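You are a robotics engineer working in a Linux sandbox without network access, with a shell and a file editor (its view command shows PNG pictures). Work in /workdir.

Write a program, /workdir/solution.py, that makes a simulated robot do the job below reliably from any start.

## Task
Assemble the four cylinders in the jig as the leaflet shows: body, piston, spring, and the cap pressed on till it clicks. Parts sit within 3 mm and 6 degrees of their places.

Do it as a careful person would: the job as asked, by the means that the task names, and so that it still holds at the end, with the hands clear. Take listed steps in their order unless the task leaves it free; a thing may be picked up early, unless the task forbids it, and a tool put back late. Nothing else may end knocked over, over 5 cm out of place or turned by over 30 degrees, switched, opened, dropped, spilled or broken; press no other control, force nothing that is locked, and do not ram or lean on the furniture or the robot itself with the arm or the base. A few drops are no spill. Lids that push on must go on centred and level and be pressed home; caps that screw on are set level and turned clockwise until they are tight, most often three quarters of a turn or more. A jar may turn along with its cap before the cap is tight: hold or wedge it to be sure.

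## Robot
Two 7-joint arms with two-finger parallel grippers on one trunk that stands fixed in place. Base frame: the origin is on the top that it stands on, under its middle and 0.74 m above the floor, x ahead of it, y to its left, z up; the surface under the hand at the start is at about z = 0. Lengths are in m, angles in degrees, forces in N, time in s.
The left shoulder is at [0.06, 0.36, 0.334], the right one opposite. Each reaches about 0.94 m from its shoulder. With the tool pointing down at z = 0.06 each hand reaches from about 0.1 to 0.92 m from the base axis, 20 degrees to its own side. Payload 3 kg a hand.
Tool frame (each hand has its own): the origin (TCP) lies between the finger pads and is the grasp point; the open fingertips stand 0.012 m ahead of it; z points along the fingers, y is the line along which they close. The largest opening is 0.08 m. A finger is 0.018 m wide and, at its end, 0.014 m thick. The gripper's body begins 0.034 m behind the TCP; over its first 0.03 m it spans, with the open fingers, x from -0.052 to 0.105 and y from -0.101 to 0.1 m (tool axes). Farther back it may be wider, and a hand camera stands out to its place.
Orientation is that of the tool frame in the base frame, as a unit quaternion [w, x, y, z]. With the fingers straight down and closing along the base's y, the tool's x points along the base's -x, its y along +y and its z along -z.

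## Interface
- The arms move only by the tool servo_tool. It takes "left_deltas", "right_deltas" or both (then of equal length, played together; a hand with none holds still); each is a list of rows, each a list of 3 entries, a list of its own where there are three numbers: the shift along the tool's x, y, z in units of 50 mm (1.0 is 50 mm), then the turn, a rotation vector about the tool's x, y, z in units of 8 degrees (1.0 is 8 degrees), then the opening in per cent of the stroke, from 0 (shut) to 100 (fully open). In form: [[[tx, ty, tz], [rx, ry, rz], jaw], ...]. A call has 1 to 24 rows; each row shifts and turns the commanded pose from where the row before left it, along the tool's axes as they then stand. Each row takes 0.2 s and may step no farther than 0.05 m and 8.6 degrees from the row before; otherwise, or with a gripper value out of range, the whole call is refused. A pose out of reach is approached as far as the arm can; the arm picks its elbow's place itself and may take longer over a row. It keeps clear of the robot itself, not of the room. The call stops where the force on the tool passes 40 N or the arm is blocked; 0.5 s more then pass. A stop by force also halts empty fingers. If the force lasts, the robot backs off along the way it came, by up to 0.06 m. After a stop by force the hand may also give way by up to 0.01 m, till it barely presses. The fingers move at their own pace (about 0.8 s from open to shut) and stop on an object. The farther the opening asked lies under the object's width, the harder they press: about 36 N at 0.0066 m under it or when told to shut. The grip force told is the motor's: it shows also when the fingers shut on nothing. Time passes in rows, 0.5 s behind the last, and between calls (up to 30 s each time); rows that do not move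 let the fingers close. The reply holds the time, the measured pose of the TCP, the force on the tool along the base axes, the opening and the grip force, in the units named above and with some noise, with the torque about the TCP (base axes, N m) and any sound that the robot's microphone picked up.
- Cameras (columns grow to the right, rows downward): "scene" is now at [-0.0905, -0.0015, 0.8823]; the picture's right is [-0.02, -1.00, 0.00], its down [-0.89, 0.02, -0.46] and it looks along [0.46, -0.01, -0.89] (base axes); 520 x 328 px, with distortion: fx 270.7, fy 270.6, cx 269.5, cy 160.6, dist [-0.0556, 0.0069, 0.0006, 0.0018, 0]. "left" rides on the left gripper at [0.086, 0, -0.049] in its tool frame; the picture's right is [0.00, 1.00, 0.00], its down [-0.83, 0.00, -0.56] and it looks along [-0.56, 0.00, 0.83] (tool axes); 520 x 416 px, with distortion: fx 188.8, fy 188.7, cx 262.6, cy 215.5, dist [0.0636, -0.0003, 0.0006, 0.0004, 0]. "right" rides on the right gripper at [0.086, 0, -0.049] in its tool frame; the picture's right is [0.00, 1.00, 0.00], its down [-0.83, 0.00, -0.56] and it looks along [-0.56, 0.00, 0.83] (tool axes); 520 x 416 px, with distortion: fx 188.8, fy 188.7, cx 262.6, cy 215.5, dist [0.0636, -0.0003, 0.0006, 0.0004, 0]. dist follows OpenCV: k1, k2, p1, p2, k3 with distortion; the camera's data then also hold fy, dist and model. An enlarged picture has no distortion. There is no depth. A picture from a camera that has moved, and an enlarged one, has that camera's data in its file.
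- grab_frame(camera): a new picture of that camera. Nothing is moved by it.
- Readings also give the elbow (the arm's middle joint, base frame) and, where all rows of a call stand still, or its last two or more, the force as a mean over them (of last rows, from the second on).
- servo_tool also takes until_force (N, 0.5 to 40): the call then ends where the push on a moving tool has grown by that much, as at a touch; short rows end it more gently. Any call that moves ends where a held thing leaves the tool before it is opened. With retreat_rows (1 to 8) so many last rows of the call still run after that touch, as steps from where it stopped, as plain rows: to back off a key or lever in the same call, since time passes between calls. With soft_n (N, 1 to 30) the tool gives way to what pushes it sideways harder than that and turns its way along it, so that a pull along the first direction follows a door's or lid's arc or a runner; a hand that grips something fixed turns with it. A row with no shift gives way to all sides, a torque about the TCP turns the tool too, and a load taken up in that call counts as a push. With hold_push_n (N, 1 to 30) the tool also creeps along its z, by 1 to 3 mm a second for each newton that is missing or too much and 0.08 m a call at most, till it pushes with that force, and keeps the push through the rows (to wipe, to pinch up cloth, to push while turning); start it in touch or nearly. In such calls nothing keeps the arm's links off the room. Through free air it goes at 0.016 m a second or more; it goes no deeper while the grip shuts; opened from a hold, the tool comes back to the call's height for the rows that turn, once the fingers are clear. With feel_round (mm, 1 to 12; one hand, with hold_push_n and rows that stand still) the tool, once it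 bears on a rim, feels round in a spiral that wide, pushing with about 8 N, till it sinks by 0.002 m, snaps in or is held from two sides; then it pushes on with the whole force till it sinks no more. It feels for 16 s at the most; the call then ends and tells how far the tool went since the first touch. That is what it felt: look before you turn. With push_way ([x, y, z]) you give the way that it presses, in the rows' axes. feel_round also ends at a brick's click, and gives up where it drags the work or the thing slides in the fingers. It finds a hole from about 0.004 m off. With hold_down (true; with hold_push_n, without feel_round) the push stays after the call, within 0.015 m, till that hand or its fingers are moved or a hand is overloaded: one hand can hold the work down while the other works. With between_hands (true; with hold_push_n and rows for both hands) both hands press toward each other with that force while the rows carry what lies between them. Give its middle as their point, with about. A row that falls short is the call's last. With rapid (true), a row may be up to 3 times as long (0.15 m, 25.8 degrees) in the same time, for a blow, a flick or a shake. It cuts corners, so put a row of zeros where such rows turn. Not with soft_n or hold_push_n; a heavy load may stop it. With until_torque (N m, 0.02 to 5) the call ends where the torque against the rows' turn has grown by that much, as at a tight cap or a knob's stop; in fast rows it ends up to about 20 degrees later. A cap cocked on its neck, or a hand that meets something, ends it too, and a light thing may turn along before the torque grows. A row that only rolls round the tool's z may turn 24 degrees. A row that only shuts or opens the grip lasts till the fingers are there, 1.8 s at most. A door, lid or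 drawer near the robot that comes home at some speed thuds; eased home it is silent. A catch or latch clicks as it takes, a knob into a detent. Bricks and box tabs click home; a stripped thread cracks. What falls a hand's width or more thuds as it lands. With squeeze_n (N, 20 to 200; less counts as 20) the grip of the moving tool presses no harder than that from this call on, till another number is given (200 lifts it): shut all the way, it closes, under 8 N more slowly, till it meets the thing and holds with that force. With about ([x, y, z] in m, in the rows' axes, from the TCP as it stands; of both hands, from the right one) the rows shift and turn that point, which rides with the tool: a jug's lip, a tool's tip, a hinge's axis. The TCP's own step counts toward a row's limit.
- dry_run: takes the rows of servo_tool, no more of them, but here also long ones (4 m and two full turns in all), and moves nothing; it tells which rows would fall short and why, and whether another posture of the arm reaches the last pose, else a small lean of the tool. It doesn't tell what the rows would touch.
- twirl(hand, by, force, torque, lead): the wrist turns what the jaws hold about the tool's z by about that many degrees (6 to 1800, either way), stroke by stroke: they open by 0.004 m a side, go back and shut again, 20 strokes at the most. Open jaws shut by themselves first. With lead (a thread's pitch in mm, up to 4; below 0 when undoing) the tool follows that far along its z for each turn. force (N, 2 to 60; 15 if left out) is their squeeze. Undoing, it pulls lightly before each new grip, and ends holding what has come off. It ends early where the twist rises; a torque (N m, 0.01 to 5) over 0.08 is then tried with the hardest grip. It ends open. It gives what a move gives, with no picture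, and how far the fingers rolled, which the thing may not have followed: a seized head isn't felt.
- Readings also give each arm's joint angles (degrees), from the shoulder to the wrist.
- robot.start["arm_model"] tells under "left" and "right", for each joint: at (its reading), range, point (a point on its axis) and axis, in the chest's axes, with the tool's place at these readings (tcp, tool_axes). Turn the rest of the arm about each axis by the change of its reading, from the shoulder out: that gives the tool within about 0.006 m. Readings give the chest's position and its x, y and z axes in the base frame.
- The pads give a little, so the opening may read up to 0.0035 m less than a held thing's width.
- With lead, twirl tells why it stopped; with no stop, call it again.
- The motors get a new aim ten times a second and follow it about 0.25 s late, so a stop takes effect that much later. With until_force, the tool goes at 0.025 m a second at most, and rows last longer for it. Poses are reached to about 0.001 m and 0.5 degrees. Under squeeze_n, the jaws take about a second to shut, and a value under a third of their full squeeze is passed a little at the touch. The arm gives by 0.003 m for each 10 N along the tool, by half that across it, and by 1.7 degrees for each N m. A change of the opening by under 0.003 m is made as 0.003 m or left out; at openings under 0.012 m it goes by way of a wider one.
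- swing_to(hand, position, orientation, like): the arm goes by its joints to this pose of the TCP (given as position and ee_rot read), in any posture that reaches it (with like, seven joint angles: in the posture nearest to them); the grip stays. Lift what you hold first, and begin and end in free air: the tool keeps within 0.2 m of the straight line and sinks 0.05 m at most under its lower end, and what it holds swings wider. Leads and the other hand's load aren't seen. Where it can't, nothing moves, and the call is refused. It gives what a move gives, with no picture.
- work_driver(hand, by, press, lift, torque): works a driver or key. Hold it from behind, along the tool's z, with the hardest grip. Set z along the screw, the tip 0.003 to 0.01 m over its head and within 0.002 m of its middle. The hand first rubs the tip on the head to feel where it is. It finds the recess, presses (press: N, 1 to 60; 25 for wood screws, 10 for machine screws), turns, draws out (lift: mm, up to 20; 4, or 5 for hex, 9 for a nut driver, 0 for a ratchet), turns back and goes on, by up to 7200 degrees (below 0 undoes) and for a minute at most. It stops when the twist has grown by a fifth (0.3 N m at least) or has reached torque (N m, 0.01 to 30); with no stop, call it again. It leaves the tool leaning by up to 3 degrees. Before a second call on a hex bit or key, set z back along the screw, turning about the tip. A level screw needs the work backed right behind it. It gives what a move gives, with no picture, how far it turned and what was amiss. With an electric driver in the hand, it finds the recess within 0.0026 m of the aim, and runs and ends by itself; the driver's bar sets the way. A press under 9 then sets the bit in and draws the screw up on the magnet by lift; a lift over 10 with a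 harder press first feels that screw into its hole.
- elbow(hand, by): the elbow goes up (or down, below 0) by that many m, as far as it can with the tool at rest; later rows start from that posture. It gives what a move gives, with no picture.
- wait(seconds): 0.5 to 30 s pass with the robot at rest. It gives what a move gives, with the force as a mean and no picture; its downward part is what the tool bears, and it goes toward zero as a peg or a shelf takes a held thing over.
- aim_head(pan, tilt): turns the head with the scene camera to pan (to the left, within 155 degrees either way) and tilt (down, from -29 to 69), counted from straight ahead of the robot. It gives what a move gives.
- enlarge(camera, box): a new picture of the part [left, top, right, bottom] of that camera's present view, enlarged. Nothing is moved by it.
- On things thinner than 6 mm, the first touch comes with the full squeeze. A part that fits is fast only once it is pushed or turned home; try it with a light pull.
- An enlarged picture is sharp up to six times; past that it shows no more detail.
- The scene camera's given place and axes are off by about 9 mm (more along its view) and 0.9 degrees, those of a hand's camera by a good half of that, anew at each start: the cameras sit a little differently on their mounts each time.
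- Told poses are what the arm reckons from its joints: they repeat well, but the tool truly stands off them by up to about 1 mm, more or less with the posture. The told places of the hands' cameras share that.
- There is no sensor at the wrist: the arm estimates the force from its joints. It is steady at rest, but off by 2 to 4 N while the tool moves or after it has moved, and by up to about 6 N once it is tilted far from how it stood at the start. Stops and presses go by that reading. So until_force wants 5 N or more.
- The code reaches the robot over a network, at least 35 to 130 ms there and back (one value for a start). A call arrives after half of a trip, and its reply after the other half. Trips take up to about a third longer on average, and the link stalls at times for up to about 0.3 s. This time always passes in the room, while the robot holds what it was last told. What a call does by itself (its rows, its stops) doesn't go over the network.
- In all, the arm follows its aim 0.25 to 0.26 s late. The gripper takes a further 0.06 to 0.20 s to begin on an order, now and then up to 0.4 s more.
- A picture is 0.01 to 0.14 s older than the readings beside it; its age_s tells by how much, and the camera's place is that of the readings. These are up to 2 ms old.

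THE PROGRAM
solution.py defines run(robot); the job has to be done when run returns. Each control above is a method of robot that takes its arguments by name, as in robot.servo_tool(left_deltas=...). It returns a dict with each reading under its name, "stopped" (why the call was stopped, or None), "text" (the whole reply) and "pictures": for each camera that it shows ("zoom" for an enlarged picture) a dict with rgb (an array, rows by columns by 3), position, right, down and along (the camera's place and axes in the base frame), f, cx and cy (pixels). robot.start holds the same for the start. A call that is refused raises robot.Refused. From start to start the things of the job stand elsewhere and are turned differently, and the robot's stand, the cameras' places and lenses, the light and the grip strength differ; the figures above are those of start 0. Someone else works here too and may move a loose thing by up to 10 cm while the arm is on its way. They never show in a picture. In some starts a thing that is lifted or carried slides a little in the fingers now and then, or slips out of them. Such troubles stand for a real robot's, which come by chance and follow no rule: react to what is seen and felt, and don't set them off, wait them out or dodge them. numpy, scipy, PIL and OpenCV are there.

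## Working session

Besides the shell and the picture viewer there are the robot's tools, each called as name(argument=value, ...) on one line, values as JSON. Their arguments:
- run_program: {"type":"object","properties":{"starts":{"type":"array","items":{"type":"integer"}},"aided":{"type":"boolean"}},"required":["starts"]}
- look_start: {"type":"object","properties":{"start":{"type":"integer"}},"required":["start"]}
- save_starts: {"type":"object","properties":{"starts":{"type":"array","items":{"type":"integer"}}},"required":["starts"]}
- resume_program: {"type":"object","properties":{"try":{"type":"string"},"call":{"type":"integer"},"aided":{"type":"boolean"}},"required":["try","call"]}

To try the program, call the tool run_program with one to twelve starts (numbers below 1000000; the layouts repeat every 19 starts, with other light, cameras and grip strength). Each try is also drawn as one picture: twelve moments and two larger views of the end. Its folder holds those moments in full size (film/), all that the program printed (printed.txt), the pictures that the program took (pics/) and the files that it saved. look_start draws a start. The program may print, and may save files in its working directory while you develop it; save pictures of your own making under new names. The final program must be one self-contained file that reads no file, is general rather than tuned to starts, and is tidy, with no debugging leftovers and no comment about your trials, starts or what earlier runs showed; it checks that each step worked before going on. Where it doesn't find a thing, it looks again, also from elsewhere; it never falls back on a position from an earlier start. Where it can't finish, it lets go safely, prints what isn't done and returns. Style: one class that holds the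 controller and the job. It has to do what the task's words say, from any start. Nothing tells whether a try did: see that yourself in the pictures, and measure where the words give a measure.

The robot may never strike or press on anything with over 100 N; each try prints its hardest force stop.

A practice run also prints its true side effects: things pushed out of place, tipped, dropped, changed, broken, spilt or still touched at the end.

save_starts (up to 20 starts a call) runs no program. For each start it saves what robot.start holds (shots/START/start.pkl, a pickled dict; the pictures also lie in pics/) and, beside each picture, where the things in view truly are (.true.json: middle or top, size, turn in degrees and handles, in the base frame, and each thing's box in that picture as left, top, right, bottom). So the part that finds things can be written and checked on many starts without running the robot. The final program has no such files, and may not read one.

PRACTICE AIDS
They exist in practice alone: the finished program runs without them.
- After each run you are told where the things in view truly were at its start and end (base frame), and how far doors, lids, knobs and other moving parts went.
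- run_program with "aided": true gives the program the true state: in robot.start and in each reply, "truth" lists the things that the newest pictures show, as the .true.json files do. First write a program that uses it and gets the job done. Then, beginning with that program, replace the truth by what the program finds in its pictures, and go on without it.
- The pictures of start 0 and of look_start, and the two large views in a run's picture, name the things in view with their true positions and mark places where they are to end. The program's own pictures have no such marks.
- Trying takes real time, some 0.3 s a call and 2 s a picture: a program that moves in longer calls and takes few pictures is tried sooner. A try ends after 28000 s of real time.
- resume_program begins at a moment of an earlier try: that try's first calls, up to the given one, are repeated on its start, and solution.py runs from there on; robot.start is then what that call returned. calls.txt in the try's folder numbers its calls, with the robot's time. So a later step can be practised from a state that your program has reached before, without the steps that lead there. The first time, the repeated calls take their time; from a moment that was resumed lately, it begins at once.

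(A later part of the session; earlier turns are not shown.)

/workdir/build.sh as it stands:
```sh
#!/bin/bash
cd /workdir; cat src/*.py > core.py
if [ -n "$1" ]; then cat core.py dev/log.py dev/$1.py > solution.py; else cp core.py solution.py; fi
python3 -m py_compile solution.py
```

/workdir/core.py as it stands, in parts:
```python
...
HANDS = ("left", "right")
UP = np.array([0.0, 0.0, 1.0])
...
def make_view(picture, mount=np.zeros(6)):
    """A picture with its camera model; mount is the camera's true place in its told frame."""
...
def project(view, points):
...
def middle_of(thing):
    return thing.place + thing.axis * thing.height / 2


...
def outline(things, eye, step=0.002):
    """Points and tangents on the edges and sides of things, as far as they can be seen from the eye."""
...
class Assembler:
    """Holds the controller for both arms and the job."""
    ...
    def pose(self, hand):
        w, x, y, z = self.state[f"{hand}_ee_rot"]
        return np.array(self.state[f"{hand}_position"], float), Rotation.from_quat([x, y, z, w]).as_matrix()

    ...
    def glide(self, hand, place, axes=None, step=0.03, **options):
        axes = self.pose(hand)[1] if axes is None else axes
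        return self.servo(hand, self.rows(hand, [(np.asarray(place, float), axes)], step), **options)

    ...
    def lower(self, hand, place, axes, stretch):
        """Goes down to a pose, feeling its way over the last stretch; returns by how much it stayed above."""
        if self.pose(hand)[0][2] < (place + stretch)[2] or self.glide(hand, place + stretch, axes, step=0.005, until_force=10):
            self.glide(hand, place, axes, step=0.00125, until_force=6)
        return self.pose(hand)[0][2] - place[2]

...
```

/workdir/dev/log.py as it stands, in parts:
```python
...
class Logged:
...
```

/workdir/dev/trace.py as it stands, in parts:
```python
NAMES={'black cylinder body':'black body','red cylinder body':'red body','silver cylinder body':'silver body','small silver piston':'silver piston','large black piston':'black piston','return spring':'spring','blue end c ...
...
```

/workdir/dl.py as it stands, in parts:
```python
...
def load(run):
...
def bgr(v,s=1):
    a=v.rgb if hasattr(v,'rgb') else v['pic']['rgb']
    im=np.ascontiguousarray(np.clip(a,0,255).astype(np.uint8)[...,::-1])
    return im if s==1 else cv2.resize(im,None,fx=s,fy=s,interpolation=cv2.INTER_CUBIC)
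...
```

```bash
cd /workdir; cut -c1-230 runs/016_start7/trace.txt | grep -v " plan" | sed -n '1,30p;60,110p'
```

```text
  #3-15 t=23 cpu0.4 calibrate[left, [ 0.26  -0.01   0.014  0.   ]] -> [6 items]
  #55-67 t=72 cpu0.4 calibrate[right, [ 0.26  -0.01   0.014  0.   ]] -> [6 items]
wanted ['black body', 'red body', 'silver body', 'black body'] missing {}
#0-109 t=103 cpu19.7 survey[] -> None
    #111-114 t=130 cpu0.2 measure[right, [<black body [368.3, 180.0, 28.1] ax[0.0, 0.0, 1.0]>], 0.0120, 105.0000, q[59, 36, 1, 110, -1, 33, -44]] -> [<black body [368.9, 180.1, 28.1] ax[0.0, 0.0, 1.0]>] | off truth [0.9, 0.1, -0.4
    #115-117 t=136 cpu0.0 lower -> 0.0002 F=[0.1, 0.1, -0.4]
  #109-119 t=139 cpu0.7 pick[<black body [368.3, 180.0, 28.1] ax[0.0, 0.0, 1.0]>] -> [right, <black body [0.0, -0.1, 28.2] ax[-0.0, 0.0, -1.0]>]
    #119-121 t=140 cpu0.2 measure[right, [<seat [299.2, 81.8, 14.0] ax[0.0, 0.0, 1.0]>], 0.0050, 89.9995, q[61, 25, 1, 135, 0, 20, -29]] -> [<seat [298.4, 82.5, 14.0] ax[0.0, 0.0, 1.0]>]
    #122-123 t=142 cpu0.1 check_grip[right, <black body [0.0, -0.1, 28.2] ax[-0.0, 0.0, -1.0]>] -> <black body [0.3, -0.1, 28.7] ax[-0.01, 0.0, -1.0]> | off truth [0.3, -0.1, -0.1] tilt 0
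  #126 servo_tool t=145.9 right p=[0.2984, 0.0826, 0.0464] F=[0.6, -1.1, 1.2] op=0.0383/24.5 q=[ 31.  28.  26. 134. -32.  22.  -6.] stop=stopped in row 7 (right hand): the force on the tool changed by as much as was asked; the com
    #124-126 t=146 cpu0.0 lower -> 0.0057 F=[0.6, -1.1, 1.2]
    #128-129 t=149 cpu0.0 lower -> 0.0017 F=[-0.5, -0.1, 2.9]
  #119-132 t=152 cpu0.4 insert[right, <black body [0.0, -0.1, 28.2] ax[-0.0, 0.0, -1.0]>, 0] -> True
#109-132 t=152 cpu1.1 add_part[0] -> None
    #134-136 t=164 cpu0.2 measure[left, [<red body [458.4, 327.4, 3.5] ax[0.0, 0.0, 1.0]>], 0.0120, 45.0000, q[4, 18, 0, 154, -1, 8, 51]] -> [<red body [458.1, 328.3, 3.5] ax[0.0, 0.0, 1.0]>] | off truth [0.1, 1.3, -1.0] tilt 0
    #137-139 t=171 cpu0.0 lower -> 0.0001 F=[1.2, 3.1, -0.5]
  #132-141 t=174 cpu0.7 pick[<red body [458.4, 327.4, 3.5] ax[0.0, 0.0, 1.0]>] -> [left, <red body [-0.2, -0.0, 28.0] ax[-0.0, 0.0, -1.0]>]
    #141-143 t=178 cpu0.2 measure[left, [<seat [299.0, 13.8, 14.0] ax[0.0, 0.0, 1.0]>], 0.0050, -15.0001, q[56, 18, -1, 151, 0, 12, 40]] -> [<seat [298.7, 14.5, 14.0] ax[0.0, 0.0, 1.0]>]
    #144-145 t=179 cpu0.1 check_grip[left, <red body [-0.2, -0.0, 28.0] ax[-0.0, 0.0, -1.0]>] -> <red body [-0.1, -0.0, 27.4] ax[-0.0, 0.0, -1.0]> | off truth [-0.1, 0.3, 0.6] tilt 0
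  #148 servo_tool t=183.7 left p=[0.2978, 0.0144, 0.0421] F=[1.4, 0.8, 0.6] op=0.0383/25.0 q=[ 60.  18.  -4. 151.   4.  11.  38.] stop=stopped in row 9 (left hand): the force on the tool changed by as much as was asked; the comman
    #146-148 t=184 cpu0.0 lower -> 0.0027 F=[1.4, 0.8, 0.6]
  #141-151 t=187 cpu0.4 insert[left, <red body [-0.2, -0.0, 28.0] ax[-0.0, 0.0, -1.0]>, 1] -> True
#132-151 t=187 cpu1.0 add_part[1] -> None
        #155-158 t=203 cpu0.1 travel[right, [319.9, 363.2, 165.5], R(yaw 75 tilt 8), q[70, 62, 0, 44, -1, 82, -4]] -> False
    #155-162 t=209 cpu0.3 measure[right, [<silver body [314.2, 326.9, 3.5] ax[0.0, 0.0, 1.0]>], 0.0120, 120.0000, q[70, 56, -1, 77, 1, 47, -51]] -> [<silver body [314.3, 327.4, 3.5] ax[0.0, 0.0, 1.0]>] | off truth [0.3, 0.4, -1.0]
    #163-165 t=216 cpu0.0 lower -> -0.0001 F=[0.1, 1.3, 0.9]
  #167 servo_tool t=218.4 right p=[0.314, 0.3262, 0.0651] F=[0.4, 1.7, -1.6] op=0.0/18.6 q=[ 64.  53.   8.  79.  -9.  49. -61.] stop=stopped in row 5 (right hand): the held thing left the tool; the commanded pose is now the measur
    #168-177 t=231 cpu0.4 search_near[right, [314.3, 327.4, 3.5]] -> True
  #151-177 t=231 cpu1.3 pick[<silver body [314.2, 326.9, 3.5] ax[0.0, 0.0, 1.0]>] -> None
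#151-177 t=231 cpu1.3 add_part[2] -> None
#219-237 t=319 cpu0.9 add_part[0] -> None
    #238-240 t=324 cpu0.1 measure[right, [<black piston [391.0, -209.1, 3.1] ax[0.0, 0.0, 1.0]>], 0.0120, -15.0000, q[24, 14, 0, 161, -1, 6, 40]] -> [<black piston [391.3, -209.2, 3.1] ax[0.0, 0.0, 1.0]>] | off truth [1.3, 0.8, -1
    #241-243 t=332 cpu0.0 lower -> -0.0000 F=[0.3, 0.2, -2.0]
  #237-245 t=334 cpu0.5 pick[<black piston [391.0, -209.1, 3.1] ax[0.0, 0.0, 1.0]>] -> [right, <black piston [-0.4, 0.1, 38.0] ax[-0.0, -0.0, -1.0]>]
    #245-247 t=336 cpu0.1 measure[right, [<red body [298.7, 14.5, 14.0] ax[0.0, 0.0, 1.0]>], 0.0050, 0.0001, q[58, 17, 0, 147, 0, 16, 57]] -> [<red body [299.4, 15.2, 14.0] ax[0.0, 0.0, 1.0]>] | off truth [1.4, 0.2, -0.5] tilt 0
    #248-249 t=338 cpu0.1 check_grip[right, <black piston [-0.4, 0.1, 38.0] ax[-0.0, -0.0, -1.0]>] -> <black piston [-0.8, 0.1, 36.6] ax[0.01, -0.0, -1.0]> | off truth [1.4, -0.2, -0.1] tilt 0
  #252 servo_tool t=345.2 right p=[0.2996, 0.0147, 0.0539] F=[-0.1, 0.2, 0.3] op=0.0069/24.7 q=[ 52.  18.   5. 146.  -4.  16.  60.] stop=stopped in row 23 (right hand): the force on the tool changed by as much as was asked; the co
    #250-252 t=345 cpu0.0 lower -> 0.0023 F=[-0.1, 0.2, 0.3]
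  #245-255 t=348 cpu0.3 insert[right, <black piston [-0.4, 0.1, 38.0] ax[-0.0, -0.0, -1.0]>, 1] -> True
#237-255 t=348 cpu0.8 add_part[1] -> None
    #258-261 t=364 cpu0.2 measure[left, [<black piston [211.7, -226.5, 3.8] ax[0.0, 0.0, 1.0]>], 0.0120, -135.0000, q[75, 36, 0, 114, 0, 30, -59]] -> [<black piston [211.5, -227.2, 3.8] ax[0.0, 0.0, 1.0]>] | off truth [0.5, -0.2, 
    #262-264 t=371 cpu0.0 lower -> -0.0005 F=[0.3, 0.7, 1.6]
  #255-266 t=374 cpu0.6 pick[<black piston [211.7, -226.5, 3.8] ax[0.0, 0.0, 1.0]>] -> [left, <black piston [0.3, 0.1, 37.5] ax[0.0, -0.0, -1.0]>]
    #266-268 t=376 cpu0.1 measure[left, [<silver body [299.4, -54.0, 14.0] ax[0.0, 0.0, 1.0]>], 0.0050, 30.0000, q[60, 21, 0, 141, 0, 18, 90]] -> [<silver body [298.5, -53.0, 14.0] ax[0.0, 0.0, 1.0]>] | off truth [0.5, 1.0, -0.5] 
    #269-270 t=378 cpu0.1 check_grip[left, <black piston [0.3, 0.1, 37.5] ax[0.0, -0.0, -1.0]>] -> <black piston [-0.1, 0.1, 36.9] ax[0.01, -0.0, -1.0]> | off truth [0.4, 0.5, 0.8] tilt 0
  #273 servo_tool t=386.4 left p=[0.2985, -0.0528, 0.0544] F=[0.4, 1.4, 2.1] op=0.0069/25.0 q=[ 48.  21.  10. 141. -10.  18.  96.] stop=stopped in row 24 (left hand): the force on the tool changed by as much as was asked; the comm
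    #271-273 t=386 cpu0.0 lower -> 0.0025 F=[0.4, 1.4, 2.1]
  #266-276 t=389 cpu0.3 insert[left, <black piston [0.3, 0.1, 37.5] ax[0.0, -0.0, -1.0]>, 2] -> True
#255-276 t=389 cpu0.9 add_part[2] -> None
    #278-280 t=393 cpu0.1 measure[left, [<silver piston [271.7, -220.5, 4.0] ax[0.0, 0.0, 1.0]>], 0.0120, 15.0000, q[70, 38, 0, 111, 0, 32, 85]] -> [<silver piston [271.5, -221.2, 4.0] ax[0.0, 0.0, 1.0]>] | off truth [0.5, -0.2, -
    #281-283 t=400 cpu0.0 lower -> -0.0003 F=[0.1, 1.3, 0.4]
  #276-285 t=403 cpu0.6 pick[<silver piston [271.7, -220.5, 4.0] ax[0.0, 0.0, 1.0]>] -> [left, <silver piston [-0.4, 0.0, 37.7] ax[0.0, -0.0, -1.0]>]
    #285-287 t=405 cpu0.1 measure[left, [<black body [298.8, -121.2, 14.0] ax[0.0, 0.0, 1.0]>], 0.0050, -15.0001, q[63, 27, 1, 129, 0, 25, 49]] -> [<black body [299.4, -121.6, 14.0] ax[0.0, 0.0, 1.0]>] | off truth [0.4, 0.4, -0.5]
    #288-289 t=406 cpu0.1 check_grip[left, <silver piston [-0.4, 0.0, 37.7] ax[0.0, -0.0, -1.0]>] -> <silver piston [-0.9, 0.0, 39.7] ax[0.02, -0.0, -1.0]> | off truth [1.1, 0.1, -0.3] tilt 0
    #290-292 t=413 cpu0.0 lower -> 0.0022 F=[-1.2, 1.8, 5.3]
  #285-295 t=417 cpu0.3 insert[left, <silver piston [-0.4, 0.0, 37.7] ax[0.0, -0.0, -1.0]>, 3] -> True
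#276-295 t=417 cpu0.9 add_part[3] -> None
    #297-299 t=421 cpu0.1 measure[left, [<spring [209.0, 9.5, 0.0] ax[0.0, 0.0, 1.0]>], 0.0120, -0.0000, q[67, 21, 0, 156, -1, 3, 68]] -> [<spring [209.6, 10.3, 0.0] ax[0.0, 0.0, 1.0]>] | off truth [0.6, 0.3, 0.0] tilt 0
    #302-304 t=431 cpu0.0 lower -> -0.0005 F=[1.2, -0.4, 2.1]
  #295-306 t=434 cpu0.5 pick[<spring [209.0, 9.5, 0.0] ax[0.0, 0.0, 1.0]>] -> [left, <spring [0.6, 0.0, 13.0] ax[0.0, -0.01, -1.0]>]
    #306-308 t=436 cpu0.2 measure[left, [<black body [298.4, 82.5, 14.0] ax[0.0, 0.0, 1.0]>, <silver piston [299.4, 82.0, 17.0] ax[0.0, 0.0, 1.0]>], 0.0050, 29.9989, q[49, 11, 0, 161, 1, 8, 78]] -> [<black body [298.4, 82.0, 14.0]
    #309-310 t=437 cpu0.0 check_grip[left, <spring [0.6, 0.0, 13.0] ax[0.0, -0.01, -1.0]>] -> <spring [0.6, 0.0, 13.0] ax[0.0, -0.01, -1.0]> | off truth [0.9, 0.6, 0.5] tilt 0
    #311-313 t=443 cpu0.0 lower -> 0.0000 F=[1.1, 0.8, 1.1]
  #306-316 t=446 cpu0.3 insert[left, <spring [0.6, 0.0, 13.0] ax[0.0, -0.01, -1.0]>, 0] -> True
#295-316 t=446 cpu0.8 add_part[0] -> None
    #319-321 t=459 cpu0.2 measure[right, [<spring [189.4, 200.0, 0.0] ax[0.0, 0.0, 1.0]>], 0.0120, 120.0000, q[76, 37, 1, 119, -1, 24, -42]] -> [<spring [190.4, 199.7, 0.0] ax[0.0, 0.0, 1.0]>] | off truth [1.4, 0.7, 0.0] tilt 0
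    #322-324 t=466 cpu0.0 lower -> 0.0009 F=[-0.8, -0.1, -0.8]
  #316-326 t=469 cpu0.7 pick[<spring [189.4, 200.0, 0.0] ax[0.0, 0.0, 1.0]>] -> [right, <spring [0.0, 0.0, 14.4] ax[0.01, -0.0, -1.0]>]
    #326-328 t=472 cpu0.2 measure[right, [<red body [298.7, 14.5, 14.0] ax[0.0, 0.0, 1.0]>, <black piston [299.4, 15.2, 17.0] ax[0.0, 0.0, 1.0]>], 0.0050, -30.0000, q[57, 17, 0, 147, 1, 16, 87]] -> [<red body [299.7, 15.0, 14.0] a
    #329-330 t=474 cpu0.0 check_grip[right, <spring [0.0, 0.0, 14.4] ax[0.01, -0.0, -1.0]>] -> <spring [0.0, 0.0, 14.4] ax[0.01, -0.0, -1.0]> | off truth [1.0, -0.4, -0.8] tilt 0
    #331-333 t=480 cpu0.0 lower -> 0.0004 F=[0.0, 0.3, -1.4]
  #326-336 t=483 cpu0.3 insert[right, <spring [0.0, 0.0, 14.4] ax[0.01, -0.0, -1.0]>, 1] -> True
#316-336 t=483 cpu0.9 add_part[1] -> None
    #338-342 t=491 cpu0.1 measure[right, [<spring [364.5, -426.2, 0.0] ax[0.0, 0.0, 1.0]>], 0.0120, -105.0000, q[-11, 18, 8, 165, 35, -4, 66]] -> [<spring [364.9, -426.7, 0.0] ax[0.0, 0.0, 1.0]>] | off truth [0.9, 0.3, 0.0] tilt 0
    #343-345 t=498 cpu0.0 lower -> -0.0005 F=[0.0, 0.5, -1.2]
  #336-347 t=501 cpu0.6 pick[<spring [364.5, -426.2, 0.0] ax[0.0, 0.0, 1.0]>] -> [right, <spring [-0.8, 0.0, 13.0] ax[0.0, 0.0, -1.0]>]
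    #347-350 t=508 cpu0.2 measure[right, [<silver body [299.4, -54.0, 14.0] ax[0.0, 0.0, 1.0]>, <black piston [298.5, -53.0, 17.0] ax[0.0, 0.0, 1.0]>], 0.0050, 30.0000, q[51, 13, 1, 157, -1, 10, 23]] -> [<silver body [298.5, -53.5
    #351-352 t=509 cpu0.0 check_grip[right, <spring [-0.8, 0.0, 13.0] ax[0.0, 0.0, -1.0]>] -> <spring [-0.8, 0.0, 13.0] ax[0.0, 0.0, -1.0]> | off truth [-0.1, -0.9, 0.1] tilt 0
    #353-355 t=515 cpu0.0 lower -> -0.0000 F=[1.1, 0.3, -0.2]
  #347-358 t=518 cpu0.4 insert[right, <spring [-0.8, 0.0, 13.0] ax[0.0, 0.0, -1.0]>, 2] -> True
#336-358 t=518 cpu1.0 add_part[2] -> None
```

```bash
cd /workdir; for s in 0 2 3; do echo == $s; grep -E "None|False|wanted|stop=|REFUSED" runs/016_start$s/trace.txt | grep -v "add_part" | grep -v "stop=None \[\]" | cut -c1-220 | head -14; done
```

```text
== 0
wanted ['black body', 'red body', 'silver body', 'black body'] missing {}
#0-112 t=103 cpu20.3 survey[] -> None
  #150 servo_tool t=178.2 right p=[0.2982, 0.014, 0.0418] F=[-0.9, -1.2, 1.2] op=0.039/27.1 q=[ 60.  20.  -2. 147.   4.  13.  99.] stop=stopped in row 9 (right hand): the force on the tool changed by as much as was asked
  #168 servo_tool t=206.1 right p=[0.2981, -0.053, 0.0403] F=[-0.4, 0.9, 1.0] op=0.0384/27.7 q=[ 42.  16.   7. 156. -14.   8.  18.] stop=stopped in row 9 (right hand): the force on the tool changed by as much as was aske
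  #186 servo_tool t=235.3 right p=[0.2986, -0.122, 0.0462] F=[-0.1, 0.3, -2.1] op=0.0394/27.1 q=[ 44.  10.   2. 165.   1.   4.  74.] stop=stopped in row 8 (right hand): the force on the tool changed by as much as was ask
  #189 servo_tool t=239.3 right p=[0.2975, -0.1214, 0.0425] F=[1.2, 0.3, 1.4] op=0.0394/28.2 q=[ 45.  11.   0. 165.   0.   4.  75.] stop=stopped in row 8 (right hand): the force on the tool changed by as much as was aske
        #202-202 t=261 cpu0.4 travel[right, [337.6, 150.5, 126.0], R(yaw 60 tilt 8), q[63, 26, -1, 114, 1, 48, 1]] -> False
        #202-202 t=261 cpu0.4 travel[right, [329.1, 135.8, 108.9], R(yaw 60 tilt 22), q[62, 32, -1, 105, 1, 65, 1]] -> False
        #202-202 t=261 cpu0.4 travel[right, [337.6, 150.5, 176.0], R(yaw 60 tilt 8), q[63, 21, -2, 113, 1, 54, 1]] -> False
        #202-202 t=261 cpu0.4 travel[right, [318.8, 118.0, 96.3], R(yaw 60 tilt 36), q[62, 39, -1, 96, 1, 81, 1]] -> False
        #202-202 t=261 cpu0.4 travel[right, [329.1, 135.8, 158.9], R(yaw 60 tilt 22), q[62, 27, -1, 104, 1, 70, 1]] -> False
      #202-202 t=261 cpu1.8 look_down[right, [298.4, 82.7, 26.5], 0.1600, 59.9996, q[63, 23, -1, 136, 1, 21, 1]] -> False
    #202-202 t=261 cpu1.8 measure[right, [<black body [298.4, 82.7, 14.0] ax[0.0, 0.0, 1.0]>], 0.0050, 59.9996, q[63, 23, -1, 136, 1, 21, 1]] -> None
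  #202-202 t=261 cpu1.9 insert[right, <silver piston [-0.1, -0.1, 37.8] ax[-0.0, 0.0, -1.0]>, 0] -> False
== 2
wanted ['black body', 'red body', 'silver body', 'black body'] missing {}
#0-111 t=112 cpu20.3 survey[] -> None
  #128 servo_tool t=152.8 right p=[0.2976, -0.1158, 0.0455] F=[0.1, -1.1, 2.3] op=0.0393/26.8 q=[ 43.  11.   2. 166.  -3.   1. -12.] stop=stopped in row 6 (right hand): the force on the tool changed by as much as was ask
  #132 servo_tool t=156.8 right p=[0.2977, -0.1163, 0.045] F=[0.0, -1.2, 2.1] op=0.0393/26.4 q=[ 43.  11.   2. 166.  -3.   1. -12.] stop=stopped in row 6 (right hand): the force on the tool changed by as much as was aske
  #135 servo_tool t=159.9 right p=[0.2987, -0.1166, 0.0447] F=[-0.9, -0.1, 1.1] op=0.0393/26.6 q=[ 42.  11.   3. 166.  -3.   0. -13.] stop=stopped in row 5 (right hand): the force on the tool changed by as much as was as
  #138 servo_tool t=162.8 right p=[0.2984, -0.1151, 0.0463] F=[0.1, -0.2, 0.4] op=0.0393/26.5 q=[ 39.  11.   5. 166.  -2.   1. -14.] stop=stopped in row 4 (right hand): the force on the tool changed by as much as was ask
  #142 servo_tool t=166.8 right p=[0.2972, -0.1154, 0.0459] F=[0.9, -2.0, 0.1] op=0.0393/26.0 q=[ 42.  11.   3. 166.  -3.   0. -12.] stop=stopped in row 5 (right hand): the force on the tool changed by as much as was ask
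  #146 servo_tool t=170.7 right p=[0.2965, -0.1172, 0.0456] F=[2.3, 0.5, 0.7] op=0.0393/26.3 q=[ 42.  11.   3. 166.  -3.  -0. -12.] stop=stopped in row 5 (right hand): the force on the tool changed by as much as was aske
  #149 servo_tool t=173.6 right p=[0.2999, -0.117, 0.0462] F=[-0.3, -0.4, 1.8] op=0.0393/26.3 q=[ 41.  11.   3. 166.  -3.   1. -13.] stop=stopped in row 4 (right hand): the force on the tool changed by as much as was ask
  #153 servo_tool t=177.2 right p=[0.2986, -0.1127, 0.0471] F=[1.6, -2.0, 0.6] op=0.0393/26.4 q=[ 42.  11.   2. 165.  -4.   2. -12.] stop=stopped in row 4 (right hand): the force on the tool changed by as much as was ask
  #157 servo_tool t=180.7 right p=[0.2954, -0.1141, 0.0475] F=[1.5, -1.0, 1.9] op=0.0393/27.3 q=[ 43.  11.   2. 166.  -4.   1. -11.] stop=stopped in row 3 (right hand): the force on the tool changed by as much as was ask
  #121-159 t=183 cpu0.4 insert[right, <black body [0.4, 0.1, 27.6] ax[0.0, -0.0, -1.0]>, 0] -> False
  #159-164 t=191 cpu0.2 put_down[right, <black body [0.4, 0.1, 27.6] ax[0.0, -0.0, -1.0]>] -> None
  #179 servo_tool t=209.8 right p=[0.2988, -0.1159, 0.0455] F=[0.4, -0.2, 0.7] op=0.0392/26.1 q=[ 40.  11.   4. 163.  -4.   9.   4.] stop=stopped in row 7 (right hand): the force on the tool changed by as much as was ask
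== 3
wanted ['black body', 'red body', 'silver body', 'black body'] missing {}
#0-112 t=114 cpu20.5 survey[] -> None
  #148 servo_tool t=190.0 right p=[0.2971, 0.0136, 0.0407] F=[0.5, -1.0, 0.7] op=0.0386/27.3 q=[  53.   20.    4.  146.   -6.   14. -118.] stop=stopped in row 9 (right hand): the force on the tool changed by as much as w
  #173-191 t=268 cpu1.0 pick[<black body [335.0, 314.8, 3.2] ax[0.0, 0.0, 1.0]>] -> None
  #206 servo_tool t=297.6 right p=[0.2988, -0.1218, 0.0444] F=[-1.1, -0.5, -0.3] op=0.0394/27.7 q=[ 38.  11.   3. 165. -15.   4.  71.] stop=stopped in row 6 (right hand): the force on the tool changed by as much as was a
  #209 servo_tool t=301.6 right p=[0.298, -0.1216, 0.0403] F=[-1.3, -0.8, 0.4] op=0.0394/27.4 q=[ 41.  12.   0. 165. -17.   3.  73.] stop=stopped in row 8 (right hand): the force on the tool changed by as much as was ask
  #230 servo_tool t=343.8 left p=[0.298, 0.0818, 0.0539] F=[-0.5, -0.7, 1.3] op=0.007/28.0 q=[ 23.  12.  21. 159. -26.  12.  -7.] stop=stopped in row 23 (left hand): the force on the tool changed by as much as was asked;
      #237-237 t=353 cpu0.0 travel[left, [200.4, -241.3, 80.8], R(yaw -105 tilt -10), q[76, 31, 1, 118, 11, 22, -38]] -> False
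    #237-237 t=353 cpu0.0 come_over[left, [200.4, -241.3, 60.8], R(yaw -105 tilt -10), q[75, 37, 2, 116, 11, 19, -39]] -> False
  #233-237 t=353 cpu0.6 pick[<black piston [198.7, -243.0, 3.7] ax[0.0, 0.0, 1.0]>] -> None
      #241-241 t=357 cpu0.0 travel[left, [200.6, -240.7, 80.8], R(yaw -105 tilt -10), q[76, 31, 1, 118, 11, 22, -38]] -> False
    #241-241 t=357 cpu0.1 come_over[left, [200.6, -240.7, 60.8], R(yaw -105 tilt -10), q[75, 36, 2, 116, 11, 19, -39]] -> False
  #237-241 t=357 cpu0.5 pick[<black piston [199.6, -244.3, 3.7] ax[0.0, 0.0, 1.0]>] -> None
      #245-245 t=360 cpu0.0 travel[left, [200.3, -241.3, 80.8], R(yaw -105 tilt -10), q[76, 31, 1, 118, 11, 22, -38]] -> False
```

```bash
cd /workdir; sed -n '/#191/,$p' runs/016_start0/trace.txt | cut -c1-250 | head -12; tail -4 runs/016_start0/calls.txt | cut -c1-300; echo; sed -n '/#233/,/#241/p' runs/016_start3/trace.txt | cut -c1-250 | head; grep -E "#11[0-9]|#12[0-9]" runs/016_start2/trace.txt | cut -c1-300
```

```text
199 252.7 s servo_tool
200 256.3 s servo_tool
201 258.1 s servo_tool
202 260.9 s servo_tool

    #233-233 t=347 cpu0.2 plan -> [left, [198.7, -243.0, 43.1], R(yaw -120 tilt -10), q[75, 37, 2, 115, 16, 21, -58]]
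    #235-237 t=353 cpu0.2 measure[left, [<black piston [198.7, -243.0, 3.7] ax[0.0, 0.0, 1.0]>], 0.0120, -120.0000, q[75, 37, 2, 115, 16, 21, -58]] -> [<black piston [199.6, -244.3, 3.7] ax[0.0, 0.0, 1.0]>] | off truth [-0.4, -0.3, -0.8] tilt 0
    #237-237 t=353 cpu0.1 plan -> [left, [199.6, -244.3, 43.1], R(yaw -105 tilt -10), q[75, 37, 2, 116, 11, 19, -39]]
      #237-237 t=353 cpu0.0 travel[left, [200.4, -241.3, 80.8], R(yaw -105 tilt -10), q[76, 31, 1, 118, 11, 22, -38]] -> False
    #237-237 t=353 cpu0.0 come_over[left, [200.4, -241.3, 60.8], R(yaw -105 tilt -10), q[75, 37, 2, 116, 11, 19, -39]] -> False
  #233-237 t=353 cpu0.6 pick[<black piston [198.7, -243.0, 3.7] ax[0.0, 0.0, 1.0]>] -> None
#233-237 t=353 cpu0.6 add_part[1] -> None
    #237-237 t=353 cpu0.2 plan -> [left, [199.6, -244.3, 43.1], R(yaw -105 tilt -10), q[75, 37, 2, 116, 11, 19, -39]]
    #239-241 t=357 cpu0.2 measure[left, [<black piston [199.6, -244.3, 3.7] ax[0.0, 0.0, 1.0]>], 0.0120, -105.0000, q[75, 37, 2, 116, 11, 19, -39]] -> [<black piston [199.8, -243.7, 3.7] ax[0.0, 0.0, 1.0]>] | off truth [-0.2, 0.3, -0.8] tilt 0
    #241-241 t=357 cpu0.1 plan -> [left, [199.8, -243.7, 43.1], R(yaw -105 tilt -10), q[75, 36, 2, 116, 11, 19, -39]]
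    #111-111 t=112 cpu0.2 plan -> [right, [367.4, -20.0, 54.7], R(yaw 60 tilt 0), q[47, 19, 1, 144, -1, 17, -11]]
    #112-116 t=137 cpu0.2 measure[right, [<black body [367.4, -20.0, 26.7] ax[0.0, 0.0, 1.0]>], 0.0120, 60.0000, q[47, 19, 1, 144, -1, 17, -11]] -> [<black body [366.8, -18.4, 26.7] ax[0.0, 0.0, 1.0]>] | off truth [-1.2, 1.6, -1.8] tilt 0
    #116-116 t=137 cpu0.2 plan -> [right, [366.8, -18.4, 54.7], R(yaw 60 tilt 0), q[47, 19, 1, 144, -1, 17, -11]]
    #117-119 t=143 cpu0.0 lower -> -0.0004 F=[1.1, -0.5, 1.2]
  #111-121 t=146 cpu0.7 pick[<black body [367.4, -20.0, 26.7] ax[0.0, 0.0, 1.0]>] -> [right, <black body [0.4, 0.1, 27.6] ax[0.0, -0.0, -1.0]>]
    #121-121 t=146 cpu0.1 plan -> [right, [298.1, -117.3, 43.6], R(yaw 60 tilt 0), q[45, 11, 0, 165, -2, 4, -13]]
    #121-123 t=148 cpu0.2 measure[right, [<seat [297.9, -117.8, 14.0] ax[0.0, 0.0, 1.0]>], 0.0050, 59.9995, q[45, 11, 0, 165, -2, 4, -13]] -> [<seat [297.3, -116.0, 14.0] ax[0.0, 0.0, 1.0]>]
    #124-125 t=149 cpu0.1 check_grip[right, <black body [0.4, 0.1, 27.6] ax[0.0, -0.0, -1.0]>] -> <black body [1.6, 0.0, 25.5] ax[-0.04, -0.0, -1.0]> | off truth [-0.1, 0.2, 0.9] tilt 1
  #128 servo_tool t=152.8 right p=[0.2976, -0.1158, 0.0455] F=[0.1, -1.1, 2.3] op=0.0393/26.8 q=[ 43.  11.   2. 166.  -3.   1. -12.] stop=stopped in row 6 (right hand): the force on the tool changed by as much as was asked; the commanded pose now lies on the row's line, as far along as the tool got 
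    #126-128 t=153 cpu0.0 lower -> 0.0079 F=[0.1, -1.1, 2.3]
  #121-159 t=183 cpu0.4 insert[right, <black body [0.4, 0.1, 27.6] ax[0.0, -0.0, -1.0]>, 0] -> False
#111-164 t=191 cpu1.3 add_part[0] -> None
```

```bash
cd /workdir; cat > rl.py <<'E'
from t12 import *
import core,glob,os
exec(open('/workdir/dev/trace.py').read().split('def run')[0])
def run_dir(r,s): return f'/workdir/runs/{r:03d}_start{s}'
def calls(L,name): return [l for l in L if l.get('call')==name]
def pics(L,c,tag=None):
    M={l['hand']:l['mount'] for l in L if l.get('note') and 'mount' in l}; out=[]
    for l in L:
        if 'pic' in l and c['n0']<l['n']<=c['n'] and (tag is None or l['tag']==tag):
            v=make_view(l['pic'],M.get(l['cam'],np.zeros(6))); v.l=l; out.append(v)
    return out
def tool(l,h):
    w,x,y,z=l['state'][h+'_ee_rot']; return np.array(l['state'][h+'_position']),Rotation.from_quat([x,y,z,w]).as_matrix()
def draw(v,things,s=1):
    im=bgr(v,s); p,_=outline(things,v.place)
    for u in project(v,p): cv2.circle(im,tuple(np.int32(np.rint(((u+0.5)*s-0.5)*16))),8,(0,0,255),-1,cv2.LINE_AA,4)
    return im
def nearest(l,th):
    c=[t for t in l['truth'] or [] if NAMES.get(t['name'])==th.name]
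    return min(c,key=lambda t:np.linalg.norm(t['centre']-middle_of(th))) if c else None
class Fake:
    class Refused(Exception): pass
    def __init__(s,k): s.start=pickle.load(open(f'/workdir/shots/{k%19}/start.pkl','rb'))
E
cat > t27.py <<'E'
from rl import *
for s in (0,2,3,7):
    L=load(run_dir(16,s))
    for l in L:
        if l.get('note') and 'mount' in l: print(s,l['hand'],len([p for p in L if p.get('tag')=='calibrate' and p.get('cam')==l['hand']]),(l['mount'][:3]*1e3).round(1),np.degrees(l['mount'][3:]).round(2),(l['jig']*1e3).round(1))
    E={h:[] for h in HANDS}
    for c in calls(L,'measure'):
        if not c['out']: continue
        v=pics(L,c)[-1]; h=c['args'][0]; th=c['out'][0]; t=nearest(v.l,th)
        if t is None: continue
        p,R=tool(v.l,h); e=(middle_of(th)-t['centre'])[:2]*1e3; y=R[:2,1]; x=np.array([-y[1],y[0]])
        E[h].append((e,np.c_[x,y]))
    for h in HANDS:
        if len(E[h])<3: continue
        A=np.vstack([np.c_[np.eye(2),m] for e,m in E[h]]); b=np.concatenate([e for e,m in E[h]]); x=np.linalg.lstsq(np.vstack([A,0.3*np.eye(4)]),np.r_[b,np.zeros(4)],rcond=None)[0]
        print('   ',h,len(E[h]),'base',x[:2].round(2),'tool',x[2:].round(2),'res',np.std(b-A@x).round(2))
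E
python3 t27.py
```

```text
0 left 6 [ 3.1  1.7 -6.3] [-0.22 -0.65 -0.28] [260.9 -20.8  14.    0.1]
0 right 6 [ 1.5  0.1 -5.2] [-0.11  0.54 -0.19] [261.5 -19.5  14.    0.9]
    right 5 base [-0.03  0.95] tool [-0.28 -0.13] res 0.23
2 left 5 [0.8 0.  7.7] [0.36 0.38 0.82] [ 260.7 -220.3   14.    -4.5]
2 right 5 [ 0.7 -2.5  0.6] [-0.19  0.04 -0.31] [ 261.4 -218.9   14.    -2.9]
    left 5 base [-75.21  29.69] tool [ 70.61 -40.79] res 104.0
    right 22 base [-0.84  0.87] tool [-0.89  0.53] res 0.41
3 left 6 [ 3.5 -2.8  4.8] [-0.36 -0.6   0.41] [261.6 -20.5  14.   -1.1]
3 right 6 [2.8 1.  2. ] [ 0.46 -0.2  -0.58] [261.3 -19.5  14.   -2. ]
    left 16 base [-0.45 -0.47] tool [-0.04  0.2 ] res 0.32
    right 17 base [-0.63  0.62] tool [-0.03  0.31] res 0.25
7 left 6 [  3.5  -1.9 -14.2] [ 0.31  0.18 -0.11] [262.1 -20.1  14.   -1.5]
7 right 6 [-2.5 -7.   7.3] [ 0.24  0.19 -0.19] [262.7 -20.1  14.   -4.5]
    left 15 base [ 0.5  -0.06] tool [-0.23  0.47] res 0.37
    right 14 base [1.07 0.09] tool [-0.13  0.32] res 0.3
```

```bash
cd /workdir; grep -n -E "cap" runs/016_start7/trace.txt | grep -E "check_grip" | cut -c1-250; grep -E "#(38|39|40)[0-9] " runs/016_start7/trace.txt | cut -c1-330 | head; grep "#167" runs/016_start7/trace.txt | cut -c150-700; cat > dev/feel.py <<'E'


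def run(robot):
    R = Logged(robot)
    a = Assembler.__new__(Assembler); a.robot = R; a.state = robot.start; a.jaw = {h: 0.0 for h in HANDS}
    h = min(HANDS, key=lambda h: a.pose(h)[0][2])
    p0, axes = a.pose(h)
    w = a.state[h + '_opening']
    name, down = ('piston', 0.054) if w < 0.01 else ('cylinder body', 0.0425) if robot.start['time'] < 300 else ('cap', 0.0535)
    print(h, p0, name)
    for off in [(1.5, 0), (0, 1.5), (-2, -1.5), (2.5, -2)]:
        p = np.array([p0[0], p0[1], down - 0.002]) + (off[0] * axes[:, 0] + off[1] * axes[:, 1]) / 1000
        a.glide(h, np.r_[p[:2], p0[2]], axes)
        s = a.lower(h, p, axes, UP * (0.012 if 'body' in name else 0.029))
        print('off', off, 'short', s)
        if s > 0.004:
            t = a.state['time']
            a.state = R.servo_tool(**{h + '_deltas': [[[0, 0, 0], [0, 0, 0], 0]] * 2}, hold_push_n=10, feel_round=4)
            print('   ->', (a.pose(h)[0] - np.r_[p0[:2], down]) * 1e3, a.state['time'] - t)
            r = R.grab_frame(camera=h)
            print([(t['centre'], t['tilt']) for t in R.truth if name in t['name'] and np.linalg.norm(t['centre'][:2] - p0[:2]) < 0.02])
        a.glide(h, np.r_[a.pose(h)[0][:2], p0[2]], axes, step=0.008)
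E
./build.sh feel
```

```text
164:    #394-395 t=583 cpu0.1 check_grip[left, <cap [2.5, -0.0, 18.0] ax[-0.17, 0.0, -0.99]>] -> <cap [2.6, -0.0, 18.0] ax[-0.17, 0.0, -0.98]> | off truth [0.8, -0.4, 0.5] tilt 1
181:    #425-426 t=630 cpu0.1 check_grip[left, <cap [0.3, -0.0, 17.2] ax[0.0, 0.0, -1.0]>] -> <cap [0.4, -0.0, 16.4] ax[-0.0, 0.0, -1.0]> | off truth [0.7, 0.6, -0.0] tilt 0
197:    #456-457 t=679 cpu0.1 check_grip[left, <cap [2.4, -0.0, 17.5] ax[-0.17, 0.0, -0.99]>] -> <cap [2.5, -0.0, 16.7] ax[-0.18, 0.0, -0.98]> | off truth [0.1, 1.0, 1.1] tilt 1
213:    #486-487 t=726 cpu0.1 check_grip[right, <cap [-4.9, -0.0, 17.7] ax[0.26, 0.0, -0.97]>] -> <cap [-4.0, -0.0, 17.3] ax[0.22, 0.0, -0.98]> | off truth [-0.0, 0.4, 0.9] tilt 0
  #398 servo_tool t=590.1 left p=[0.2993, 0.0819, 0.0559] F=[0.2, 3.8, -0.7] op=0.038/24.6 q=[ 36.  13.  20. 164.  32.  -7. -37.] stop=stopped in row 20 (left hand): the force on the tool changed by as much as was asked; the commanded pose now lies on the row's line, as far along as the tool got ["stopped in row 20 (left hand): 
  #405 servo_tool t=599.1 left p=[0.2999, 0.0814, 0.0623] F=[0.8, 1.0, 2.6] op=0.0142/0.1 q=[ 49.   9.   0. 161.  -0.  10. -10.] stop=stopped in row 7 (left hand): the force on the tool changed by as much as was asked; the commanded pose now lies on the row's line, as far along as the tool got ["stopped in row 7 (left hand): the
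  #409 servo_tool t=602.1 left p=[0.2996, 0.0808, 0.0608] F=[-3.2, 5.0, 22.1] op=0.0142/0.1 q=[ 49.  10.   0. 161.  -0.  10. -11.] stop=None ['heard: snap']
 (right hand): the held thing left the tool; the commanded pose is now the measured one ['stopped in row 5 (right hand): the held thing left the tool; the commanded pose is now the measured one']
```

resume_program(try="016_start7", call=123, aided=true)

```text
start 7: the program ran to its end; ended at 176 s after 22 calls; force stops 0; side effects: cy body0 is still touched; picture: runs/017_start7/film.png
truly, at the start (base frame, m): black cylinder body middle [0.368, 0.18, 0.041], turned -90.0 degrees; small silver piston middle [0.33, -0.215, 0.024], turned -84.0 degrees; red cylinder body middle [0.458, 0.327, 0.017], turned -90.0 degrees; large black piston middle [0.211, -0.227, 0.024], turned -84.0 degrees; return spring middle [0.536, 0.281, 0.007], turned -65.0 degrees; silver cylinder body middle [0.314, 0.327, 0.017], turned -90.0 degrees; large black piston middle [0.39, -0.21, 0.024], turned -84.0 degrees; black cylinder body middle [0.386, 0.327, 0.017], turned -90.0 degrees; small silver piston middle [0.271, -0.221, 0.024], turned -84.0 degrees; blue end cap middle [0.288, -0.359, 0.01], turned -91.0 degrees; blue end cap middle [0.356, -0.36, 0.01], turned -91.0 degrees; blue end cap middle [0.424, -0.362, 0.01], turned -91.0 degrees; blue end cap middle [0.492, -0.363, 0.01], turned -91.0 degrees; leaflet middle [0.634, -0.082, 0.133], turned -89.0 degrees; spring holder middle [0.413, -0.02, 0.009], turned -90.0 degrees; pressure gauge middle [0.473, 0.437, 0.027], turned -90.0 degrees
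truly, at the end (base frame, m): black cylinder body middle [0.298, 0.083, 0.051], turned -105.0 degrees; small silver piston middle [0.33, -0.215, 0.024], turned -84.0 degrees; return spring middle [0.189, 0.199, 0.007], turned -150.0 degrees; red cylinder body middle [0.458, 0.327, 0.017], turned -90.0 degrees; large black piston middle [0.211, -0.227, 0.024], turned -84.0 degrees; return spring middle [0.536, 0.281, 0.007], turned -65.0 degrees; silver cylinder body middle [0.314, 0.327, 0.017], turned -90.0 degrees; large black piston middle [0.39, -0.21, 0.024], turned -84.0 degrees; return spring middle [0.209, 0.01, 0.007], turned -64.0 degrees; black cylinder body middle [0.386, 0.327, 0.017], turned -90.0 degrees; small silver piston middle [0.271, -0.221, 0.024], turned -84.0 degrees; blue end cap middle [0.288, -0.359, 0.01], turned -91.0 degrees; blue end cap middle [0.356, -0.36, 0.01], turned -91.0 degrees; blue end cap middle [0.424, -0.362, 0.01], turned -91.0 degrees; blue end cap middle [0.492, -0.363, 0.01], turned -91.0 degrees; spring holder middle [0.413, -0.02, 0.009], turned -90.0 degrees
 -32.  22.  -5.] stop=stopped in row 2 (right hand): it sank and bears again, or is held from two sides; the commanded pose is now the measured one ['the right tool went since the first touch: [0.0011, -0.0012, -0.0053]', 'stopped in row 2 (right hand): it sank and bears again, or is held from two sides; the commanded pose is now the measured one']
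   -> [ 0.5 -1.4 -0.1] 2.6999999999999886
[([0.297, 0.082, 0.027], 0)]
  #13 servo_tool t=159.5 right p=[0.2986, 0.0852, 0.0489] F=[-0.8, -0.3, 0.0] op=0.0383/25.2 q=[ 31.  28.  27. 134. -31.  24.  -6.] stop=stopped in row 5 (right hand): the force on the tool changed by as much as was asked; the commanded pose now lies on the row's line, as far along as the tool got ["stopped in row 5 (right hand): the force on the tool changed by as much as was asked; the commanded pose now lies on the row's line, as far along as the tool got"]
off (-2, -1.5) short 0.008387344490558307
  #14 servo_tool t=163.6 right p=[0.2989, 0.0818, 0.0421] F=[0.3, 0.8, 0.5] op=0.0383/25.1 q=[ 32.  29.  26. 134. -32.  23.  -5.] stop=stopped in row 2 (right hand): it sank and bears again, or is held from two sides; the commanded pose is now the measured one ['the right tool went since the first touch: [0.0, -0.0041, -0.0068]', 'stopped in row 2 (right hand): it sank and bears again, or is held from two sides; the commanded pose is now the measured one']
   -> [ 1.8 -1.1 -0.4] 4.099999999999994
[([0.299, 0.082, 0.027], 0)]
  #19 servo_tool t=169.4 right p=[0.2984, 0.081, 0.0445] F=[-0.5, 0.8, -0.3] op=0.0383/25.0 q=[ 31.  28.  26. 134. -31.  22.  -6.] stop=stopped in row 9 (right hand): the force on the tool changed by as much as was asked; the commanded pose now lies on the row's line, as far along as the tool got ["stopped in row 9 (right hand): the force on the tool changed by as much as was asked; the commanded pose now lies on the row's line, as far along as the tool got"]
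off (2.5, -2) short 0.004026889211852423
  #20 servo_tool t=174.2 right p=[0.2985, 0.0827, 0.0425] F=[-0.6, -1.0, 0.0] op=0.0383/25.0 q=[ 32.  29.  26. 134. -32.  23.  -6.] stop=stopped in row 2 (right hand): it sank and bears again, or is held from two sides; the commanded pose is now the measured one ['the right tool went since the first touch: [-0.0002, 0.0014, 0.0003]', 'stopped in row 2 (right hand): it sank and bears again, or is held from two sides; the commanded pose is now the measured one']
   -> [ 1.4 -0.2  0. ] 4.799999999999983
[([0.298, 0.083, 0.027], 1)]
```

resume_program(try="016_start7", call=249, aided=true)

```text
start 7: the program ran to its end; ended at 410 s after 24 calls; force stops 0; side effects: cy piston2 is still touched; picture: runs/018_start7/film.png
truly, at the start (base frame, m): black cylinder body middle [0.368, 0.18, 0.041], turned -90.0 degrees; small silver piston middle [0.33, -0.215, 0.024], turned -84.0 degrees; red cylinder body middle [0.458, 0.327, 0.017], turned -90.0 degrees; large black piston middle [0.211, -0.227, 0.024], turned -84.0 degrees; return spring middle [0.536, 0.281, 0.007], turned -65.0 degrees; silver cylinder body middle [0.314, 0.327, 0.017], turned -90.0 degrees; large black piston middle [0.39, -0.21, 0.024], turned -84.0 degrees; black cylinder body middle [0.386, 0.327, 0.017], turned -90.0 degrees; small silver piston middle [0.271, -0.221, 0.024], turned -84.0 degrees; blue end cap middle [0.288, -0.359, 0.01], turned -91.0 degrees; blue end cap middle [0.356, -0.36, 0.01], turned -91.0 degrees; blue end cap middle [0.424, -0.362, 0.01], turned -91.0 degrees; blue end cap middle [0.492, -0.363, 0.01], turned -91.0 degrees; leaflet middle [0.634, -0.082, 0.133], turned -89.0 degrees;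 spring holder middle [0.413, -0.02, 0.009], turned -90.0 degrees; pressure gauge middle [0.473, 0.437, 0.027], turned -90.0 degrees
truly, at the end (base frame, m): black cylinder body middle [0.298, 0.081, 0.027], turned -105.0 degrees; small silver piston middle [0.299, 0.081, 0.037], turned -53.0 degrees; red cylinder body middle [0.299, 0.014, 0.027], turned -143.0 degrees; large black piston middle [0.211, -0.227, 0.024], turned -84.0 degrees; silver cylinder body middle [0.298, -0.054, 0.027], turned -109.0 degrees; large black piston middle [0.297, 0.015, 0.083], turned -15.0 degrees; return spring middle [0.209, 0.01, 0.007], turned -64.0 degrees; black cylinder body middle [0.298, -0.122, 0.027], turned -15.0 degrees; small silver piston middle [0.271, -0.221, 0.024], turned -84.0 degrees; blue end cap middle [0.288, -0.359, 0.01], turned -91.0 degrees; blue end cap middle [0.356, -0.36, 0.01], turned -91.0 degrees; blue end cap middle [0.424, -0.362, 0.01], turned -91.0 degrees; blue end cap middle [0.492, -0.363, 0.01], turned -91.0 degrees; spring holder middle [0.413, -0.02, 0.009], turned -90.0 degrees; long green tray middle [0.3, -0.218, 0.005], turned -84.0 degrees; long grey tray middle [0.386, 0.327, 0.005], turned -90.0 degrees
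changed by as much as was asked; the commanded pose now lies on the row's line, as far along as the tool got"]
off (0, 1.5) short 0.030208999910000894
  #10 servo_tool t=375.6 right p=[0.2948, 0.0153, 0.0601] F=[0.0, 0.0, -0.3] op=0.0069/24.8 q=[ 54.  17.   3. 147.  -5.  18.  62.] stop=stopped in row 2 (right hand): it sank and bears again, or is held from two sides; the commanded pose is now the measured one ['the right tool went since the first touch: [-0.0035, -0.0021, -0.0219]', 'stopped in row 2 (right hand): it sank and bears again, or is held from two sides; the commanded pose is now the measured one']
   -> [-3.7 -0.1  6.1] 15.100000000000023
[([0.297, 0.015, 0.038], 6)]
  #15 servo_tool t=381.2 right p=[0.301, 0.015, 0.0809] F=[0.3, 1.0, 0.8] op=0.0069/25.5 q=[ 52.  13.   4. 147.  -4.  20.  60.] stop=stopped in row 4 (right hand): the force on the tool changed by as much as was asked; the commanded pose now lies on the row's line, as far along as the tool got ["stopped in row 4 (right hand): the force on the tool changed by as much as was asked; the commanded pose now lies on the row's line, as far along as the tool got"]
off (-2, -1.5) short 0.0288950000499995
  #16 servo_tool t=398.4 right p=[0.3053, 0.0154, 0.0782] F=[-0.4, 1.8, 5.6] op=0.0069/25.1 q=[ 52.  14.   4. 147.  -4.  19.  60.] stop=None ['the right tool went since the first touch: [0.0045, 0.0006, -0.0026]']
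   -> [ 6.8  0.  24.2] 17.19999999999999
[([0.308, 0.016, 0.058], 10)]
  #21 servo_tool t=404.4 right p=[0.2957, 0.0143, 0.0756] F=[-1.5, -0.1, 0.4] op=0.0069/24.8 q=[ 52.  14.   5. 148.  -4.  19.  60.] stop=stopped in row 8 (right hand): the force on the tool changed by as much as was asked; the commanded pose now lies on the row's line, as far along as the tool got ["stopped in row 8 (right hand): the force on the tool changed by as much as was asked; the commanded pose now lies on the row's line, as far along as the tool got"]
off (2.5, -2) short 0.0235830001699983
  #22 servo_tool t=407.9 right p=[0.2956, 0.0144, 0.0576] F=[-0.3, -0.7, -0.5] op=0.0069/24.5 q=[ 52.  17.   5. 147.  -4.  16.  61.] stop=stopped in row 2 (right hand): it sank and bears again, or is held from two sides; the commanded pose is now the measured one ['the right tool went since the first touch: [0.0002, 0.0001, -0.0179]', 'stopped in row 2 (right hand): it sank and bears again, or is held from two sides; the commanded pose is now the measured one']
   -> [-2.9 -1.   3.6] 3.5
[([0.297, 0.015, 0.038], 7)]
```

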